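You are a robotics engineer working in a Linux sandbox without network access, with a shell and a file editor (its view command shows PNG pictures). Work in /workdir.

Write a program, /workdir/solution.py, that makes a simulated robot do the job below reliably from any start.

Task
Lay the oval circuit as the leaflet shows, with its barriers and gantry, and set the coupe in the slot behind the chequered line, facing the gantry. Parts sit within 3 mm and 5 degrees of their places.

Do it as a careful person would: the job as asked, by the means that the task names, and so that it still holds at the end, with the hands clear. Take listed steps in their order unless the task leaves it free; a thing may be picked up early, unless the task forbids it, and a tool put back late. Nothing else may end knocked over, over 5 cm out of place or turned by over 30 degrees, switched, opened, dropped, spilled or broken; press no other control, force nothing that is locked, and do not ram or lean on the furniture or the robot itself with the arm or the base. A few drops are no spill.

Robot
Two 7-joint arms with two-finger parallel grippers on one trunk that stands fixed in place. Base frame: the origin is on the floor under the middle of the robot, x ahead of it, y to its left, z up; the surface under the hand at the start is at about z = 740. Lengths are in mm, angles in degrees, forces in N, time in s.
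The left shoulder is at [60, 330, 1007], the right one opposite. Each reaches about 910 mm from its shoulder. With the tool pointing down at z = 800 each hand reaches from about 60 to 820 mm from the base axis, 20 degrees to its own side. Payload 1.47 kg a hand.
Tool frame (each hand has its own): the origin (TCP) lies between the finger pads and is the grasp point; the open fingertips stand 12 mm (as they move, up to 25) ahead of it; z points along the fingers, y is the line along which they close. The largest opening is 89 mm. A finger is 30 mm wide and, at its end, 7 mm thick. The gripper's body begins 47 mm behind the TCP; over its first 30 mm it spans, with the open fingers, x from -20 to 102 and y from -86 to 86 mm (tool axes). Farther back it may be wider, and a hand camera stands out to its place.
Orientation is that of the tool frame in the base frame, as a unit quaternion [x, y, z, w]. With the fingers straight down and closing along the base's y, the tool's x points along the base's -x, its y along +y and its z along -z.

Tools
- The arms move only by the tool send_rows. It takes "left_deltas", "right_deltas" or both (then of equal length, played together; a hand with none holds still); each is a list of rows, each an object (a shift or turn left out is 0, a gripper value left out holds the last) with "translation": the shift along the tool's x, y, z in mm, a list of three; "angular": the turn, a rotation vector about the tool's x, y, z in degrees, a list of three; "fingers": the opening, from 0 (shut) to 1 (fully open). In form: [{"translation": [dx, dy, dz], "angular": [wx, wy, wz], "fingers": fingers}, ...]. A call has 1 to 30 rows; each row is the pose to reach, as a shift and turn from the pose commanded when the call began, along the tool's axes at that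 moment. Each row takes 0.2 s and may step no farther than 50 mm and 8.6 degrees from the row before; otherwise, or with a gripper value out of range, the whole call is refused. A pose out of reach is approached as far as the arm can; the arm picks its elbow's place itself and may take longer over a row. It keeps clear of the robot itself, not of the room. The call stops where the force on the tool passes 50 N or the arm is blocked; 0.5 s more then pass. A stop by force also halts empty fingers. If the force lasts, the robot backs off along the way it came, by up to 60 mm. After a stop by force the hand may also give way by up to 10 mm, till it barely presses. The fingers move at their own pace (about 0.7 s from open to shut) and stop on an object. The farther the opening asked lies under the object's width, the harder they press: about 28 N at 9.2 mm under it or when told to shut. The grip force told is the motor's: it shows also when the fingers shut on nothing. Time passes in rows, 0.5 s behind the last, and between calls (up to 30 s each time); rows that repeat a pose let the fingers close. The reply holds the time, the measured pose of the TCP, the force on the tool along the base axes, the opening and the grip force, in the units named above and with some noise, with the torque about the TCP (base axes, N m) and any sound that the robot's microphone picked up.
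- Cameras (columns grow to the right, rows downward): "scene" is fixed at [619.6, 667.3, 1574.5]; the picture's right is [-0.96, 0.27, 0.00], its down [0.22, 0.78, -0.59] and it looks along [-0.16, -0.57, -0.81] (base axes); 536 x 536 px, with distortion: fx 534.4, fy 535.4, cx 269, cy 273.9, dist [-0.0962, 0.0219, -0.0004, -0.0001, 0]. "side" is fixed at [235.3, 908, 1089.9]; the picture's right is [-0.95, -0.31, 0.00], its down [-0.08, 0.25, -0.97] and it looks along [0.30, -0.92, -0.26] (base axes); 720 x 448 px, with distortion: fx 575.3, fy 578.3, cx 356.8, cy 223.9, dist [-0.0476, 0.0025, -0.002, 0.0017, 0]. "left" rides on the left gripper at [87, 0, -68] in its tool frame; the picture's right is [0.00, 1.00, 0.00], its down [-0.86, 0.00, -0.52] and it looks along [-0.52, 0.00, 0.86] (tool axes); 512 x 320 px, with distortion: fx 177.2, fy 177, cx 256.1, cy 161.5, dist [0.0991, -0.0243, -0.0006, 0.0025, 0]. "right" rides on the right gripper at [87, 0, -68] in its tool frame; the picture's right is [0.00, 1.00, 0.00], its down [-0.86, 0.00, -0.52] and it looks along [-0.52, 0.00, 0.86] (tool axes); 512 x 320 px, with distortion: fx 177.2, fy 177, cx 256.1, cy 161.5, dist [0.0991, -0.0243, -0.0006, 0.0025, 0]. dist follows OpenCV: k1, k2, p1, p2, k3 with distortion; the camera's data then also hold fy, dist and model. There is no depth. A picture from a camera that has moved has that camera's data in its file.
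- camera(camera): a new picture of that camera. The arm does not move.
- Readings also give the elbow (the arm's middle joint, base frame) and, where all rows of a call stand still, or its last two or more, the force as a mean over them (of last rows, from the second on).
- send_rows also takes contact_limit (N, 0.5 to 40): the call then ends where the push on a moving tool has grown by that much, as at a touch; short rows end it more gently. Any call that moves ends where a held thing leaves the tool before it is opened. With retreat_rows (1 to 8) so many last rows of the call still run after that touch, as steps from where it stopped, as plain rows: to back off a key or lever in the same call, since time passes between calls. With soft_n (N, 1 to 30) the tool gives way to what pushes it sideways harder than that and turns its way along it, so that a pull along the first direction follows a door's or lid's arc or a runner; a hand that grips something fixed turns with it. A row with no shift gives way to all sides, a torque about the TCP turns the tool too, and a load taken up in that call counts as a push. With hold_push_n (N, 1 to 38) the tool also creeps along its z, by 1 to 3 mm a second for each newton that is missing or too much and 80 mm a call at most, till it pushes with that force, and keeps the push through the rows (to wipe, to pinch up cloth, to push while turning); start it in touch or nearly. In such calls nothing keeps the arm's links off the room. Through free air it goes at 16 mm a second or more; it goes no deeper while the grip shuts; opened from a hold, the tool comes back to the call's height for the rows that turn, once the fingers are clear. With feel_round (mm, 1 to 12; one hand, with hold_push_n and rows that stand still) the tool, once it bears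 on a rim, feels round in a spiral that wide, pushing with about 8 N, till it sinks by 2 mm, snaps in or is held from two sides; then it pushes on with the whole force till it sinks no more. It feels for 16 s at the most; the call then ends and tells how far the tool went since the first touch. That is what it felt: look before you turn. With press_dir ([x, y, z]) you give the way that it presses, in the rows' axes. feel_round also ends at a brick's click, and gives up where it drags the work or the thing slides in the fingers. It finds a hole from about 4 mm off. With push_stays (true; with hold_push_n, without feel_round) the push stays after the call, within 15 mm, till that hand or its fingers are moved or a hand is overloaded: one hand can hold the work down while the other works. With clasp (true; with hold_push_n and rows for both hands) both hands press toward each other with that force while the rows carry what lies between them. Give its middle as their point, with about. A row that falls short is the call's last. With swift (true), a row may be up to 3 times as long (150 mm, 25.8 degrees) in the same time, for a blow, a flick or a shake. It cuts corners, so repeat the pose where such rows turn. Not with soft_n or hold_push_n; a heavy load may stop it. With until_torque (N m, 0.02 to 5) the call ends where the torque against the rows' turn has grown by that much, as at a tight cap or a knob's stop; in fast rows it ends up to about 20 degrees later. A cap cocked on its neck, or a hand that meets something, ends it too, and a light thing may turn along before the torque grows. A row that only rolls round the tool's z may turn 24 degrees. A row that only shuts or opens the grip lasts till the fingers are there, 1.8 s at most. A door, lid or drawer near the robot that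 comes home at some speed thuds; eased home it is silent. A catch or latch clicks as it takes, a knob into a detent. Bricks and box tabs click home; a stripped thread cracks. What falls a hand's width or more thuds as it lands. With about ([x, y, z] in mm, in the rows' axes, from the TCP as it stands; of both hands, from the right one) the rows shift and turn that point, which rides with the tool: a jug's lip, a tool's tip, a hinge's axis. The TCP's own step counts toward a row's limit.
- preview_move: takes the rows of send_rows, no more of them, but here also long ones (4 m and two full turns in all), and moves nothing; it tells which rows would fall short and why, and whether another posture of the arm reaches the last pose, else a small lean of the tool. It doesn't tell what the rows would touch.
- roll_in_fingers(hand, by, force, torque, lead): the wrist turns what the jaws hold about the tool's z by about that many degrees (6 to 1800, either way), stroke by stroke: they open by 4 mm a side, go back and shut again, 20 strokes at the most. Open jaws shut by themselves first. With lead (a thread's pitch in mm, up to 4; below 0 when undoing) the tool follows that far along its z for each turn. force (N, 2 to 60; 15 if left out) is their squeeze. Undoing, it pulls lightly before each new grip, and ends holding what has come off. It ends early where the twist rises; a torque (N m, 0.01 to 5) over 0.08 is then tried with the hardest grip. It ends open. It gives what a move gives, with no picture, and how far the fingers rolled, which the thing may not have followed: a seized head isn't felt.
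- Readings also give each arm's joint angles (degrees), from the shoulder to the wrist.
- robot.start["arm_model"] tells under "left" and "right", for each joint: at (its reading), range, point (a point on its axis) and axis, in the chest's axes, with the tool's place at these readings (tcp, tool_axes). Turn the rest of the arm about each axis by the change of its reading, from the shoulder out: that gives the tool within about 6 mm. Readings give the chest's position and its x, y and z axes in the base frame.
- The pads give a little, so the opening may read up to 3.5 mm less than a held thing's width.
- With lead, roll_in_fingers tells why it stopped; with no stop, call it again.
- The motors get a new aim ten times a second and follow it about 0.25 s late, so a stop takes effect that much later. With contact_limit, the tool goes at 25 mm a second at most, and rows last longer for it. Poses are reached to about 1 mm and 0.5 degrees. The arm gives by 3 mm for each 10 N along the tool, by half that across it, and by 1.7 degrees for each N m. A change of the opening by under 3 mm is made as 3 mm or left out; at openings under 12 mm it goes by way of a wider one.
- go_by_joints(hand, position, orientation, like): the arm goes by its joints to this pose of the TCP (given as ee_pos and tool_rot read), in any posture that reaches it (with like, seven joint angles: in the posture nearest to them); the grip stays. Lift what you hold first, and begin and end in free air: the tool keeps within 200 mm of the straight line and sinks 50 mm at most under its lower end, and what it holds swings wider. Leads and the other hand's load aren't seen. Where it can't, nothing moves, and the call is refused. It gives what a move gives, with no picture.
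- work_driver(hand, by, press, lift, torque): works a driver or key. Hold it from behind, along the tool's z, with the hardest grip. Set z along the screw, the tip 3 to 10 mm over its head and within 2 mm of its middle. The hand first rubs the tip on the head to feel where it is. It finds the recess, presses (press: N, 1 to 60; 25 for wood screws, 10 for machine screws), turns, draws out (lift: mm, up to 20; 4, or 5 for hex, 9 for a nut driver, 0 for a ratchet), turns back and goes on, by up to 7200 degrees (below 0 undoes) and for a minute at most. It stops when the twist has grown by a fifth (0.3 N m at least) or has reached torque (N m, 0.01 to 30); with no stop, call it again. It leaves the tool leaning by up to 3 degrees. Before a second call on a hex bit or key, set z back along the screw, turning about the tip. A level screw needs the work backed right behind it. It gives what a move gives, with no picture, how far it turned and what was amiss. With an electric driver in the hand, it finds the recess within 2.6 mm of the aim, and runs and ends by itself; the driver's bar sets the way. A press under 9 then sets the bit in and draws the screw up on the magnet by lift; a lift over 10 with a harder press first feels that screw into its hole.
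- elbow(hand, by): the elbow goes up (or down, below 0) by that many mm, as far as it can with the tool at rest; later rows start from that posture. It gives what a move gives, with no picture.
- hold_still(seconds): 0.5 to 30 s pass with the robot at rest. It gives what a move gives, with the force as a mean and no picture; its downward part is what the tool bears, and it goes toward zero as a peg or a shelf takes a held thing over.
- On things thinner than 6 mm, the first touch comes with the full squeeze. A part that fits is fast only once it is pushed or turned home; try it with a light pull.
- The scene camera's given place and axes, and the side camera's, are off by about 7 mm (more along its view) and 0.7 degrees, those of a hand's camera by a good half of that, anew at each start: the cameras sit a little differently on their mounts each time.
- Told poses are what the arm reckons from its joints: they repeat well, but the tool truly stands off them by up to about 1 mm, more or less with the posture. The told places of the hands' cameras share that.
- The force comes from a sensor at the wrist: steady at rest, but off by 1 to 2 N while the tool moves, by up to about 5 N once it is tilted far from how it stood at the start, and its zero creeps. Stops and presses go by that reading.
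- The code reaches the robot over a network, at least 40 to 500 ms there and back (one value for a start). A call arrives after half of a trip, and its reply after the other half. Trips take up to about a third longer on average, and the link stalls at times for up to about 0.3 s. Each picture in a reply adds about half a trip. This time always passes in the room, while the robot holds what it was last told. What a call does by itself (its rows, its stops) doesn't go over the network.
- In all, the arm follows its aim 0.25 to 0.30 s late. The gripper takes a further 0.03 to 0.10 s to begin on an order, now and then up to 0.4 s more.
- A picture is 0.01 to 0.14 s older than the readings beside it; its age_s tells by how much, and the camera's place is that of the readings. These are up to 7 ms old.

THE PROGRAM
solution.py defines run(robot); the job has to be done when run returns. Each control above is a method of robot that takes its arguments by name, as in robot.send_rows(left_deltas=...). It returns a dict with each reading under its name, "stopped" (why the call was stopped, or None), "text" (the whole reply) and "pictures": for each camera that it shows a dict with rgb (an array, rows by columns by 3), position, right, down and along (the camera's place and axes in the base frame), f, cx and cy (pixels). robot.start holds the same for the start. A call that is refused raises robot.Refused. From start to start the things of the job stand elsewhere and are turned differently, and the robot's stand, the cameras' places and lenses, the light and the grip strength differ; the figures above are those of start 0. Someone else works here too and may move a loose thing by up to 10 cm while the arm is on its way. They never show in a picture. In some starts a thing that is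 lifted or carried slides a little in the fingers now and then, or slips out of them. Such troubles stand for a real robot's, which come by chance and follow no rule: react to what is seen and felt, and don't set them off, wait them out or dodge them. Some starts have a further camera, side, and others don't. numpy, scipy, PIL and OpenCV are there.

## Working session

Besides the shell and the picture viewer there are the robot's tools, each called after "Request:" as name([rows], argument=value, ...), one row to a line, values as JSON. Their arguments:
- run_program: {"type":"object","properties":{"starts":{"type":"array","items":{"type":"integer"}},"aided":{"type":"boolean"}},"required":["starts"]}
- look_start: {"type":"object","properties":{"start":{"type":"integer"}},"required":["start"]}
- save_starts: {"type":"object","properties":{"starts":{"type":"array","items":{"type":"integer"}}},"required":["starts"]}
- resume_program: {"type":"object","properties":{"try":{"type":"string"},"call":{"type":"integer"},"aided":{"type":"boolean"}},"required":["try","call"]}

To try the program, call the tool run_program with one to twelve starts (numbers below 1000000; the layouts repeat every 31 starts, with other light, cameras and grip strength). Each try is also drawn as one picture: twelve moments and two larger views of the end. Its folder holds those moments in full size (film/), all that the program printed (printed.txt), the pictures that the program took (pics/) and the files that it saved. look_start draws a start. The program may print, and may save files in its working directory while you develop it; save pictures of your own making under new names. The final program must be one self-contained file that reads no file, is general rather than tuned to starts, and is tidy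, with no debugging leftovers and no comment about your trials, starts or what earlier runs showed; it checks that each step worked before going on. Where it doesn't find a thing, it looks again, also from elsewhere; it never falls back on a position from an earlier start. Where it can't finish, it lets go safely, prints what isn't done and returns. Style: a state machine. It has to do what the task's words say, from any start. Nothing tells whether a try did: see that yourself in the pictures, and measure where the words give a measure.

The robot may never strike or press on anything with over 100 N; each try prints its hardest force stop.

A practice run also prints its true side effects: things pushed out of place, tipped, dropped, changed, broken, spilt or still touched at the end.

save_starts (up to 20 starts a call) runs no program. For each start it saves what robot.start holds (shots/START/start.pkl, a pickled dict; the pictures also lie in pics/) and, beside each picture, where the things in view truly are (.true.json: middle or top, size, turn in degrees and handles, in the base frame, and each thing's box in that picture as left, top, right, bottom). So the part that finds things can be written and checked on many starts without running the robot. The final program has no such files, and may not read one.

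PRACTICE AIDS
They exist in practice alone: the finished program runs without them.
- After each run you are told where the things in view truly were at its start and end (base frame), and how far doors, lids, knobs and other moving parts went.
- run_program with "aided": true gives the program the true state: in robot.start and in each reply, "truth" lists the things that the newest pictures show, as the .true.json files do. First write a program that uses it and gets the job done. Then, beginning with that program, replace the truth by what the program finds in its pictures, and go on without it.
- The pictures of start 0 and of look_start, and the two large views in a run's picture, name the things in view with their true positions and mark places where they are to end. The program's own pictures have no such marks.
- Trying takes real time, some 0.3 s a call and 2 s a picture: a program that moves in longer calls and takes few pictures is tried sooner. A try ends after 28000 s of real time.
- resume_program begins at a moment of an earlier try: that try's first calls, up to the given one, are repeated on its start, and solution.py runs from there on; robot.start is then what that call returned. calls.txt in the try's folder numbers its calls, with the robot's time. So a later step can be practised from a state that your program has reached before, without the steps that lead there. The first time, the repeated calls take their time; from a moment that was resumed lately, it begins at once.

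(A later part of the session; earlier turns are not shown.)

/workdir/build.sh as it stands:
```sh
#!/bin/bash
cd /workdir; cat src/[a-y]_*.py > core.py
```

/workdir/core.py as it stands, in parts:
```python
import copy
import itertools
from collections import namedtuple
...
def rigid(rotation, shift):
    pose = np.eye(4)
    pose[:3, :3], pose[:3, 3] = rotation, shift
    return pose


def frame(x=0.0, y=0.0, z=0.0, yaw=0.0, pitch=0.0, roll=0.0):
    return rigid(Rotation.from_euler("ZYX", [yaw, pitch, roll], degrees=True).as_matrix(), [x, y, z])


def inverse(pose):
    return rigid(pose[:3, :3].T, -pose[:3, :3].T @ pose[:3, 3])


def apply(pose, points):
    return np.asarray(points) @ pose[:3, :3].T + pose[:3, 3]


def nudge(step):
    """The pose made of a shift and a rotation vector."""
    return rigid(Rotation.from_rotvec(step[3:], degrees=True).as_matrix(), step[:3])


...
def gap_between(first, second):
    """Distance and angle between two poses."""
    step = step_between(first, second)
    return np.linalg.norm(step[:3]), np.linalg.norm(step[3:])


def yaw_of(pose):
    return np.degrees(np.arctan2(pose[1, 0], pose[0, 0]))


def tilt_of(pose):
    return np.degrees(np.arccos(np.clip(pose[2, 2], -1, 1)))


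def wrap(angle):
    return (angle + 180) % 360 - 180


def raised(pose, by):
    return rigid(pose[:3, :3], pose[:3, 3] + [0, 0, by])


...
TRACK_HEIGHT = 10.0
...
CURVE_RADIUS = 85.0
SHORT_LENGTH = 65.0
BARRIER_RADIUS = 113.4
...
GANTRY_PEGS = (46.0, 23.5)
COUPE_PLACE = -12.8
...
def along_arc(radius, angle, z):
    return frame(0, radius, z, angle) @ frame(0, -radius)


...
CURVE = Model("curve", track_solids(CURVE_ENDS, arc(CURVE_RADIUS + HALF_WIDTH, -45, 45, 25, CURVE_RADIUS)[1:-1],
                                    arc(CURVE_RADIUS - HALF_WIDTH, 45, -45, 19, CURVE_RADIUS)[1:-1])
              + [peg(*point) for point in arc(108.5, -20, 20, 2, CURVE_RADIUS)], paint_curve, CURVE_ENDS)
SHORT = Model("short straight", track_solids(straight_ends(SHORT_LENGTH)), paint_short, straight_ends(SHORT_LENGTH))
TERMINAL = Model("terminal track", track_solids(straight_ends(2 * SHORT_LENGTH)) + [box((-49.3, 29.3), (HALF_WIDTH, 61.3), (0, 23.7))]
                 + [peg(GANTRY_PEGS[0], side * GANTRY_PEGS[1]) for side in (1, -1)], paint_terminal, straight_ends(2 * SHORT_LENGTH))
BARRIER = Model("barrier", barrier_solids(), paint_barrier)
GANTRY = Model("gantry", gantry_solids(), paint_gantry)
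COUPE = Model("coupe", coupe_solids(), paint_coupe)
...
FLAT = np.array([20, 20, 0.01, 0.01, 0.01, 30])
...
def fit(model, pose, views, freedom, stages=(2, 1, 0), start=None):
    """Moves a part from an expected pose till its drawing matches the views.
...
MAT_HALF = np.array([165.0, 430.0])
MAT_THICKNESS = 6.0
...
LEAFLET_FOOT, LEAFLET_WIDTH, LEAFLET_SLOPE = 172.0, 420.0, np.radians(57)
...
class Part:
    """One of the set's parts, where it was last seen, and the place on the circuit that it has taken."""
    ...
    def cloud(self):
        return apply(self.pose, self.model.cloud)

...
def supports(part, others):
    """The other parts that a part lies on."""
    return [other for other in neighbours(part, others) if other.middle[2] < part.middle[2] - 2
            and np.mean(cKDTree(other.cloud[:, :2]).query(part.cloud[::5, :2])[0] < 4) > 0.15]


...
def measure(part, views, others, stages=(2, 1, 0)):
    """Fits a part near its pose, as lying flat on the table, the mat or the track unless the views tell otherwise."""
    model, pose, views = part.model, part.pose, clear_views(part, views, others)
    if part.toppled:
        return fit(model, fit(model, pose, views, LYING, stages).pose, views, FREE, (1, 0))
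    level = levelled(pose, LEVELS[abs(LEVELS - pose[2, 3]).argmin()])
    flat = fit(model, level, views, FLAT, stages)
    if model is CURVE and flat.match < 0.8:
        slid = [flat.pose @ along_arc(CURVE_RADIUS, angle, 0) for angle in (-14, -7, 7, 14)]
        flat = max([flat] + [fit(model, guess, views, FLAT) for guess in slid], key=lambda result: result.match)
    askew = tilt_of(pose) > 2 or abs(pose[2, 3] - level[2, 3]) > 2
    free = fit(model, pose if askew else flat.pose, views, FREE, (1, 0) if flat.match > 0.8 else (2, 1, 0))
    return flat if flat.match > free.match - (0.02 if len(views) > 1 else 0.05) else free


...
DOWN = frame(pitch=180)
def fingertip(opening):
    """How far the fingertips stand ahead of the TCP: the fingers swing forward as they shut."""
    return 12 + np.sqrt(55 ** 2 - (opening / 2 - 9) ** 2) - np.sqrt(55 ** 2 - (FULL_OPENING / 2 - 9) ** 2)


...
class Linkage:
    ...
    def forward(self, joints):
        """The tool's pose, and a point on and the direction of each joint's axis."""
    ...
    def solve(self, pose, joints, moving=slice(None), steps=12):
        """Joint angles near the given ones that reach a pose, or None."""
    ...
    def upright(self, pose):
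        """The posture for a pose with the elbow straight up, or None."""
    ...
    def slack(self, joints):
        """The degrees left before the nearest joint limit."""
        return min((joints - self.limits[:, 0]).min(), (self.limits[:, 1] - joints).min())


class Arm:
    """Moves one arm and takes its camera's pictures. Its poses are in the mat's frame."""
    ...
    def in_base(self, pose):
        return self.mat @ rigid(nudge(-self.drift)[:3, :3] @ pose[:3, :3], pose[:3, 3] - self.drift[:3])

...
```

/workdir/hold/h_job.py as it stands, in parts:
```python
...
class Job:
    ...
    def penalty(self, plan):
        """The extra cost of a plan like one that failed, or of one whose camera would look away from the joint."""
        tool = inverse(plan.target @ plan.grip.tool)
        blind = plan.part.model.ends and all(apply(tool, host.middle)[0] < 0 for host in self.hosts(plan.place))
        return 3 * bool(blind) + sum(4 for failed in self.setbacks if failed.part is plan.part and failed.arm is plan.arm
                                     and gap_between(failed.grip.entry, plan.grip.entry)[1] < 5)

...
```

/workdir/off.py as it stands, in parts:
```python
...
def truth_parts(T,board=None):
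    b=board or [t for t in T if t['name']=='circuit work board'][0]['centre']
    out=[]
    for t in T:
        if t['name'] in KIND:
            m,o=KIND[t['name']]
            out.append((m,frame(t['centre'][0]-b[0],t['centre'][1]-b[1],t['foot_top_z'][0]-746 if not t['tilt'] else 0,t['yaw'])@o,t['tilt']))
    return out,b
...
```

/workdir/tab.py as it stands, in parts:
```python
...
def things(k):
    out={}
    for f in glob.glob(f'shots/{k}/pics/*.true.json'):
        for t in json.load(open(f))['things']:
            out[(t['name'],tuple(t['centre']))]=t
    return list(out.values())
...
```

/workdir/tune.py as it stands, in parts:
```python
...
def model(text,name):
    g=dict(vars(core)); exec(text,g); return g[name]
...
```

```bash
cd /workdir && python - <<'E'
p='src/e_finding.py'; s=open(p).read()
s=s.replace('''    if model is CURVE and flat.match < 0.8:
        slid = [flat.pose @ along_arc(CURVE_RADIUS, angle, 0) for angle in (-14, -7, 7, 14)]
        flat = max([flat] + [fit(model, guess, views, FLAT) for guess in slid], key=lambda result: result.match)
''','''    if 0.35 < flat.match < 0.8:
        shifts = ([along_arc(CURVE_RADIUS, angle, 0) for angle in (-14, -7, 7, 14)] if model is CURVE
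                  else [frame(10), frame(-10), frame(0, 10), frame(0, -10)])
        flat = max([flat] + [fit(model, flat.pose @ shift, views, FLAT) for shift in shifts], key=lambda result: result.match)
''')
open(p,'w').write(s)
E
cat > src/g_planning.py <<'E'


# ---------------------------------------------------------------- planning a carry

Grip = namedtuple("Grip", "tool entry width effort")
Place = namedtuple("Place", "name model pose")
Plan = namedtuple("Plan", "arm part grip opening target place")

TRANSIT_HEIGHT = 135.0
LONGEST_REACH = 712.0
WRIST_TO_TCP = 247.0


def grips_at(site, width, leans, effort=0.0, bite=0.0):
    """The tool poses on a part for either way round and each lean.

    The fingertips go past the site by the bite; with no bite, their lower corner stays level with it.
    """
    grips = []
    for turn, lean in itertools.product((0, 180), sorted({sign * lean for lean in leans for sign in (1, -1)})):
        tip = frame(pitch=lean) if bite else frame(-0.25 * lean, 0, 15 * np.sin(np.radians(abs(lean))), pitch=lean)
        tool = site @ frame(yaw=turn) @ tip @ DOWN @ frame(z=bite - fingertip(width))
        grips.append(Grip(tool, tool, width, effort + (min(abs(lean), 36) / 12) ** 2))
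    return grips


def slanted(grips, site, rolls):
    """Grips that meet a light, thin wall at a slant, for more reach; it tips over to the pads as they shut."""
    return [grip._replace(entry=site @ frame(roll=roll) @ inverse(site) @ grip.tool, effort=grip.effort + 3 + (roll / 12) ** 2)
            for grip, roll in itertools.product(grips, rolls)]


GRIPS = {
    CURVE: [grip for angle in (0, 12, -12) for grip in
            grips_at(along_arc(CURVE_RADIUS, angle, 2) @ frame(0, 1), 57.8, (0, 10, 20), abs(angle) / 6)],
    SHORT: [grip for x in (0, 12, -12) for grip in grips_at(frame(x, 0, 2), 55.8, (0, 10, 20), abs(x) / 6)],
    BARRIER: ([grip for angle in (0, 6, -6) for grip in
               grips_at(along_arc(BARRIER_RADIUS, angle, 3) @ frame(0, 0.5), 3.4, (0, 10, 20, 30), abs(angle) / 3)]
              + slanted(grips_at(frame(0, 0.5, 6), 3.4, (0, 12)), frame(0, 0.5, 8), (-22, -13, 13, 22))),
    GANTRY: grips_at(frame(z=48.3), 56.5, (0, 10, 20, 35), 0, 14) + grips_at(frame(z=48.3, yaw=90), 12.8, (0, 10, 20), 4, 8),
    COUPE: grips_at(frame(-2, 0, 7), 32.6, (0, 8, 16)),
}
TOPPLED_GRIPS = {
    BARRIER: (grips_at(frame(0, 5, 8, roll=90), 16, (0, 15))
              + [grip for x in (34, -34) for grip in grips_at(frame(x, 2.5, 8, roll=-90), 16, (0, 15))]),
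    GANTRY: grips_at(frame(4, 0, 47, pitch=-90), 56.5, (35, 45, 55)),
    COUPE: [grip for side in (1, -1) for grip in grips_at(frame(0, 13 * side, 13, roll=90 * side) @ frame(yaw=90), 70, (45,))],
}


def circuit_places(terminal):
    """Where the parts go, in the leaflet's order."""
    bends = [("far right", 1, 135), ("far left", -1, -135), ("near right", 1, 45), ("near left", -1, -45)]
    bends = [(name, terminal @ frame(side * SHORT_LENGTH, -CURVE_RADIUS, yaw=yaw)) for name, side, yaw in bends]
    return ([Place(name + " curve", CURVE, centre @ frame(0, -CURVE_RADIUS)) for name, centre in bends]
            + [Place(name + " short straight", SHORT, terminal @ frame(side * SHORT_LENGTH / 2, -2 * CURVE_RADIUS))
               for name, side in (("right", 1), ("left", -1))]
            + [Place(name + " barrier", BARRIER, centre @ frame(0, -BARRIER_RADIUS, TRACK_HEIGHT)) for name, centre in bends]
            + [Place("gantry", GANTRY, terminal @ frame(GANTRY_PEGS[0], 0, TRACK_HEIGHT)),
               Place("coupe", COUPE, terminal @ frame(COUPE_PLACE, 0, TRACK_HEIGHT))])


def alike(model, pose):
    """The poses in which a part looks the same as in this one."""
    return [pose, pose @ frame(yaw=180)] if model in (SHORT, GANTRY) else [pose]


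def set_down_pose(part, spot):
    """How a part is let go in a spot: level, or, for a toppled barrier, tipped far enough up to fall on its feet."""
    if part.model is not BARRIER or not part.toppled:
        return spot
    tipped = spot @ frame(roll=36 if part.pose[2, 1] > 0 else -42)
    return raised(tipped, 3.5 - apply(tipped, BARRIER.corners)[:, 2].min())


def hand_boxes(width, opening):
    """Low and high corners of boxes round the hand's +y half while its fingers go between these openings."""
    outer, tip = opening / 2, fingertip(width)
    return np.array([[(-15, width / 2, tip - 42), (15, outer + 7, tip)],
                     [(-8.5, width / 2, tip - 42), (8.5, outer + 13, tip - 7)],
                     [(-18, 0, -47), (18, outer + 20, tip - 38)],
                     [(-20, 0, -80), (45, max(outer + 41, 60), -47)],
                     [(45, 0, -110), (102, 45, -47)],
                     [(-45, 0, -200), (45, 60, -100)]])


@functools.cache
def hand_points(width, opening):
    grids = [np.stack(np.meshgrid(*np.linspace(low, high, 4).T), -1).reshape(-1, 3) for low, high in hand_boxes(width, opening)]
    return np.vstack(grids + [grid * [1, -1, 1] for grid in grids])


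def load_points(model, hold, width):
    """Points of the hand and of what it holds, in the tool's axes."""
    return np.vstack([apply(hold, model.cloud[::9]), apply(hold, model.corners), hand_points(width, width)])


def reach_cost(arm, tool):
    tool = arm.in_base(tool)
    stretch = np.linalg.norm(apply(tool, [0, 0, -WRIST_TO_TCP]) - arm.linkage.points[0])
    if stretch > LONGEST_REACH or arm.side * tool[1, 3] < -130 or tilt_of(tool @ DOWN) > 62:
        return np.inf
    return (max(stretch - 560, 0) / 110) ** 2 + max(stretch - 690, 0) / 8


def overhead(tool):
    """The pose at transit height from which the hand goes down to a tool pose."""
    tool = tool @ frame(z=-40)
    return raised(tool, max(TRANSIT_HEIGHT - tool[2, 3], 10))


def distance_between(first, second):
    """The level distance between two clouds."""
    return cKDTree(first[:, :2]).query(second[::2, :2])[0].min()


class Surroundings:
    """What a hand and its load have to keep clear of: the other parts, the mat, the table and the leaflet."""

    CELL, CORNER = 4, np.array([-450, -750])

    def __init__(self, parts, leaflet):
        self.points, self.leaflet = np.vstack([part.cloud for part in parts]), leaflet
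        self.relief = np.full((230, 375), TRACK_HEIGHT, np.float32)
        np.maximum.at(self.relief, self.cells(self.points), self.points[:, 2])
        self.relief = cv2.dilate(self.relief, np.ones((7, 7)))

    def cells(self, points):
        return tuple(np.clip((points[:, :2] - self.CORNER) // self.CELL, 0, np.array(self.relief.shape) - 1).astype(int).T)

    def leaflet_room(self, points):
        """How far points stay from the space that the leaflet may take up."""
        x, y, z = points.T
        ahead = (LEAFLET_FOOT - x) * np.sin(LEAFLET_SLOPE) + (z + MAT_THICKNESS) * np.cos(LEAFLET_SLOPE)
        return np.max([ahead, self.leaflet[0] - y, y - self.leaflet[1]], 0).min()

    def hand_room(self, tool, width, opening):
        """The hand's distance from what is nearest; 0 where it would touch the mat or the table."""
        corners = apply(tool, hand_points(width, opening))
        floor = np.where((abs(corners[:, :2]) < MAT_HALF).all(1), 0, -MAT_THICKNESS)
        room = min(self.leaflet_room(corners) + 5, 10.0 * (corners[:, 2] > floor - 0.5).all())
        near = np.hypot(*(self.points[:, :2] - tool[:2, 3]).T) < 125 + 2 * tilt_of(tool @ DOWN)
        points = apply(inverse(tool), self.points[near])
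        points[:, 1] = abs(points[:, 1])
        for low, high in hand_boxes(width, opening):
            room = np.linalg.norm(points - np.clip(points, low, high), axis=1).min(initial=room)
        return room

    def best_opening(self, tool, width, gaps):
        """The cost of and the opening for putting the hand in a place; the cost is infinite where it does not fit."""
        choices = []
        for gap in gaps:
            room = self.hand_room(tool, width, width + 2 * gap)
            choices.append((np.inf if room < 0.8 else max(0, 5 - room) + (max(gaps) - gap) / 4, width + 2 * gap))
        return min(choices)

    def carry_path(self, start, end, turn, bow, load):
        """Tool poses that lift a load and take it low over the parts to above the end, bowed toward the robot."""
        rest = Rotation.from_matrix(start[:3, :3].T @ frame(yaw=-turn)[:3, :3] @ end[:3, :3]).as_rotvec(degrees=True)
        way = end[:3, 3] - start[:3, 3]
        count = int(max((np.linalg.norm(way) + 2 * bow) / 26, (abs(turn) + np.linalg.norm(rest)) / 5.5)) + 3
        poses = []
        for share in np.linspace(0, 1, 3 * count + 1):
            eased = share - 0.07 * np.sin(2 * np.pi * share)
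            rotation = (frame(yaw=turn * eased) @ start @ nudge(np.r_[0, 0, 0, rest * eased]))[:3, :3]
            poses.append(rigid(rotation, start[:3, 3] + way * eased - [bow * np.sin(np.pi * share) ** 2, 0, 0]))
        loads = [apply(pose, load) for pose in poses]
        needs = np.array([pose[2, 3] + max((self.relief[self.cells(points)] - points[:, 2]).max(), 1) + 13
                          for pose, points in zip(poses, loads)])
        apart = abs(np.arange(len(poses))[::3, None] - np.arange(len(poses)))
        heights = (needs - 4 * np.maximum(apart - 3, 0)).max(1)
        lift = heights[0] - start[2, 3]
        return ([raised(start, by) for by in np.linspace(0, lift, int(lift / 10) + 2)[1:-1]]
                + [raised(pose, height - pose[2, 3]) for pose, height in zip(poses[::3], heights)])

    def passable(self, arm, joints, path, load):
        """Whether an arm can follow a path from these joint angles, clear of the leaflet and of the wall on its right."""
        for pose in path:
            joints = arm.linkage.solve(arm.in_base(pose), joints)
            if joints is None or arm.linkage.slack(joints) < 6 or self.leaflet_room(apply(pose, load)) < -5:
                return False
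            elbow = arm.linkage.forward(joints)[1][3]
            if apply(inverse(arm.mat), elbow)[1] < -480 and elbow[1] < arm.linkage.points[0, 1] - 40:
                return False
        return True

    def route(self, arm, joints, start, end, load):
        """The lowest carry path that the arm can follow, turning either way round; None if there is none."""
        change = end[:3, :3] @ start[:3, :3].T
        short = np.degrees(np.arctan2(change[1, 0] - change[0, 1], change[0, 0] + change[1, 1]))
        middle = (start[0, 3] + end[0, 3]) / 2
        least = np.clip(middle - 30, 0, np.linalg.norm(end[:2, 3] - start[:2, 3]) / 5)
        bows = [least] + [least + more for more in (45, 90) if middle - least - more > -90]
        for turn in (short, short - np.copysign(360, short)):
            paths = [self.carry_path(start, end, turn, bow, load) for bow in bows]
            for path in sorted(paths, key=lambda path: sum(pose[2, 3] - min(start[2, 3], end[2, 3]) for pose in path))[:2]:
                if self.passable(arm, joints, path + [end], load):
                    return path
        return None


class Planner:
    """Chooses the next part to carry, the hand and grip for it, and free spots."""

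    def __init__(self, arms, parts, leaflet, penalty):
        self.arms, self.parts, self.leaflet, self.penalty = arms, parts, leaflet, penalty

    def around(self, part):
        return Surroundings([other for other in self.parts if other is not part], self.leaflet)

    def options(self, part, targets, place, around):
        """The ways to take a part to one of the targets that leave room for the hand, each with its cost."""
        options = []
        for grip in TOPPLED_GRIPS.get(part.model, []) if part.toppled else GRIPS[part.model]:
            start = part.pose @ grip.entry
            reaches = [(reach_cost(arm, start) + reach_cost(arm, target @ grip.tool), arm, target)
                       for arm in self.arms for target in targets]
            reaches = [entry for entry in reaches if entry[0] < np.inf]
            cost, opening = around.best_opening(start, grip.width, (9, 4)) if reaches else (np.inf, None)
            for reach, arm, target in reaches if cost < np.inf else []:
                plan, end = Plan(arm, part, grip, opening, target, place), target @ grip.tool
                total = (cost + reach + grip.effort + (tilt_of(start @ DOWN) / 20) ** 2 + self.penalty(plan)
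                         + around.best_opening(end, grip.width, (2.5,))[0] / 3
                         + abs(wrap(yaw_of(end) - yaw_of(start))) / 200 + np.linalg.norm(end[:2, 3] - start[:2, 3]) / 400)
                options.append((total, plan))
        return options

    @staticmethod
    def workable(plan, around):
        """Whether the arm's joints allow all of a plan."""
        arm, start = plan.arm, plan.part.pose @ plan.grip.entry
        joints = arm.linkage.upright(arm.in_base(overhead(start)))
        if joints is None or arm.linkage.slack(joints) < 7:
            return False
        joints = arm.linkage.solve(arm.in_base(start), joints)
        load = load_points(plan.part.model, inverse(plan.grip.tool), plan.grip.width)
        return joints is not None and around.route(arm, joints, start, plan.target @ plan.grip.tool, load) is not None

    def cheapest(self, part, targets, place, around, dearest=np.inf):
        """The cost of the cheapest workable plan that takes a part to one of the targets, and that plan."""
        for cost, plan in sorted(self.options(part, targets, place, around), key=lambda option: option[0])[:16]:
            if cost < dearest and self.workable(plan, around):
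                return cost, plan
        return np.inf, None

    @staticmethod
    def free_spots(part, taken):
        """Poses on the mat, well clear of the taken points, in which a part may be set down."""
        taken, spots = cKDTree(np.vstack(taken)[:, :2]), []
        for x, y, yaw in itertools.product(range(-125, 126, 25), range(-375, 376, 25), range(0, 360, 45)):
            pose = frame(x, y, 0, yaw)
            points = apply(pose, part.model.cloud[::23])[:, :2]
            beside_stand = (points[:, 0] > 35) & (points[:, 1] < -305)
            if (abs(points) < MAT_HALF - 8).all() and not beside_stand.any() and taken.query(points, distance_upper_bound=28)[0].min() > 27:
                spots.append(pose)
        return spots

    def aside(self, part, reserved, place=None):
        """The cost of and a plan for setting a part down in a free spot; given a place, one from which it can go on there."""
        around, aim = self.around(part), (place.pose if place else part.pose)[:2, 3]

        def awkwardness(spot):
            reach = sorted(min(reach_cost(arm, spot @ frame(z=30) @ DOWN), 9) for arm in self.arms)
            return reach[0] + (reach[1] if place else 0) + np.linalg.norm(spot[:2, 3] - aim) / 200

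        spots = sorted(self.free_spots(part, [around.points] + reserved), key=awkwardness)
        best = np.inf, None
        for spot in spots[:16] + spots[16::max(len(spots) // 40, 1)]:
            cost, plan = self.cheapest(part, [set_down_pose(part, spot)], None, around, best[0])
            if plan and place:
                cost += self.cheapest(Part(part.model, spot), alike(part.model, place.pose), place, around)[0]
            if cost < best[0]:
                best = cost, plan
            if best[0] < (7 if place else 4):
                break
        return best

    def next_carry(self, place, reserved):
        """The next carry toward filling a place: straight there, by way of a free spot, or of a part that is in the way."""
        loose = [part for part in self.parts if part.place is None]
        suitable = [part for part in loose if part.model is place.model]
        site = apply(place.pose, place.model.cloud)
        in_the_way = [part for part in loose if supports(part, [other for other in self.parts if other.place])
                      or distance_between(site, part.cloud) < 7]
        if len(in_the_way) == 1 and in_the_way[0] in suitable:
            suitable, in_the_way = in_the_way, []
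        if not in_the_way:
            choices = [(np.inf, None)]
            for part in suitable:
                cost, plan = self.cheapest(part, alike(part.model, place.pose), place, self.around(part))
                choices.append((cost - 1.5 * (distance_between(np.vstack(reserved), part.cloud) < 20), plan))
            for part in suitable if min(cost for cost, _ in choices) > 12 else []:
                cost, plan = self.aside(part, [], place)
                choices.append((cost + 5, plan))
            plan = min(choices, key=lambda choice: choice[0])[1]
            if plan:
                return plan
            crowded = np.vstack([site] + [part.cloud for part in suitable])
            gaps = {part: distance_between(crowded, part.cloud) for part in loose if part not in suitable}
            in_the_way = sorted((part for part in gaps if gaps[part] < 45), key=gaps.get)
        for part in in_the_way:
            plan = self.aside(part, reserved + [other.cloud for other in suitable if other is not part])[1]
            if plan:
                return plan
        return None

    def way_aside(self, arm, part, hold, width, reserved):
        """A free spot for a part that is already in the hand; None if the arm can reach none."""
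        around, load, here = self.around(part), load_points(part.model, hold, width), arm.pose @ hold
        spots = self.free_spots(part, [around.points] + reserved)
        spots.sort(key=lambda spot: np.dot(gap_between(here, spot), (1, 0.7)))
        for spot in spots[:200]:
            end = spot @ inverse(hold)
            if (reach_cost(arm, end) + around.best_opening(end, width, (4,))[0] < np.inf
                    and around.route(arm, arm.joints, arm.pose, end, load)):
                return spot
        return None
E
sed -i 's/^import itertools/import functools\nimport itertools/' src/a_geometry.py
cat > p1.py <<'E'
from off import *
import core
def setup(k):
    R=type('R',(),{})(); R.start=pickle.load(open(f'shots/{k}/start.pkl','rb'))
    arms=[Arm(R,n) for n in('left','right')]
    TT=things(k); T,b=truth_parts(TT)
    for a in arms: a.mat=frame(b[0],b[1],746)
    parts=[Part(m,P) for m,P,t in T]
    for p in parts:
        if p.model is COUPE: p.pose[2,3]+=3
    if not any(p.model is TERMINAL for p in parts): parts.append(Part(TERMINAL,frame(75,0,0,-90)))
    term=[p for p in parts if p.model is TERMINAL][0]; term.place=Place('t',TERMINAL,term.pose)
    mid={15:0,17:20}.get(k)
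    return arms,parts,circuit_places(term.pose),((-310,310) if mid is None else (mid-232,mid+232))
def word(plan):
    lean=tilt_of(plan.grip.tool@DOWN)
    return '%s%s%s%s'%(plan.arm.name[0].upper(),plan.part.model.name[:2],'' if plan.place else '>',('%d'%round(lean)) if lean>1 else '')+('t' if plan.opening-plan.grip.width<10 else '')+('/' if plan.grip.entry is not plan.grip.tool else '')+('o' if plan.grip.effort-(lean/12)**2>0.1 else '')
def sim(k):
    arms,parts,places,leaf=setup(k); P=Planner(arms,parts,leaf,lambda p:0); out=[]; t=time.time()
    for i,pl in enumerate(places):
        if not any(p.model is pl.model and p.place is None for p in parts): out.append('MISSING'); continue
        for tries in range(6):
            plan=P.next_carry(pl,[apply(q.pose,q.model.cloud) for q in places[i:]])
            if plan is None: out.append('FAIL:'+pl.name); break
            out.append(word(plan))
            plan.part.pose=plan.target; plan.part.place=plan.place
            if plan.place: break
        else: out.append('LOOP')
    print(k,np.int32(arms[0].mat[:2,3]),' '.join(out),round(time.time()-t,1),flush=True)
if __name__=='__main__':
    for k in (range(31) if len(sys.argv)<2 else map(int,sys.argv[1].split(','))): sim(k)
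E
./build.sh; python --version; (python d1.py 30,24,17 &  python p1.py 15,17,27,0,2; wait)
```

```text
Python 3.13.15
15 [590 -75] Rcu Lcu Rcu Lcu Rsh Lsh Rba Lba10 Rba Lba10 Lga20 Rco8 2.1
17 [640 125] Rsh> Rcu10 Lsh> Lcu Rcu Lcu Rsh Lsh Rba12/o Lba/o Rba20 Lba10 Lga10 Rco> Lco8 3.6
30 13 13 13.7 (np.float64(-336.0), np.float64(144.0)) ['coupe d2.0 y-0.2 t9.7/9 z2.7']
27 [590 -25] Rsh> Rcu Lsh> Lcu Rcu Lcu Lsh Rsh Rba Lba Rba Lba30to Lga10 Rco8 11.7
0 [540  25] Rcu Lcu Rsh> Rcu Lsh> Lcu Rsh Lsht Rba Lba Lba Rba>10 Lba Lga Rco8 4.3
2 [540  75] Rsh> Rcu Lcu Rcu Lcu Rsh Lsh Rba Lba Rba Lba Lga Rco8 2.6
24 13 13 18.0 (np.float64(-184.0), np.float64(276.0)) ['short straight d0.1 y0.4 t1.2/0 z0.5']
17 13 13 19.4 (np.float64(-204.0), np.float64(248.0)) []
```

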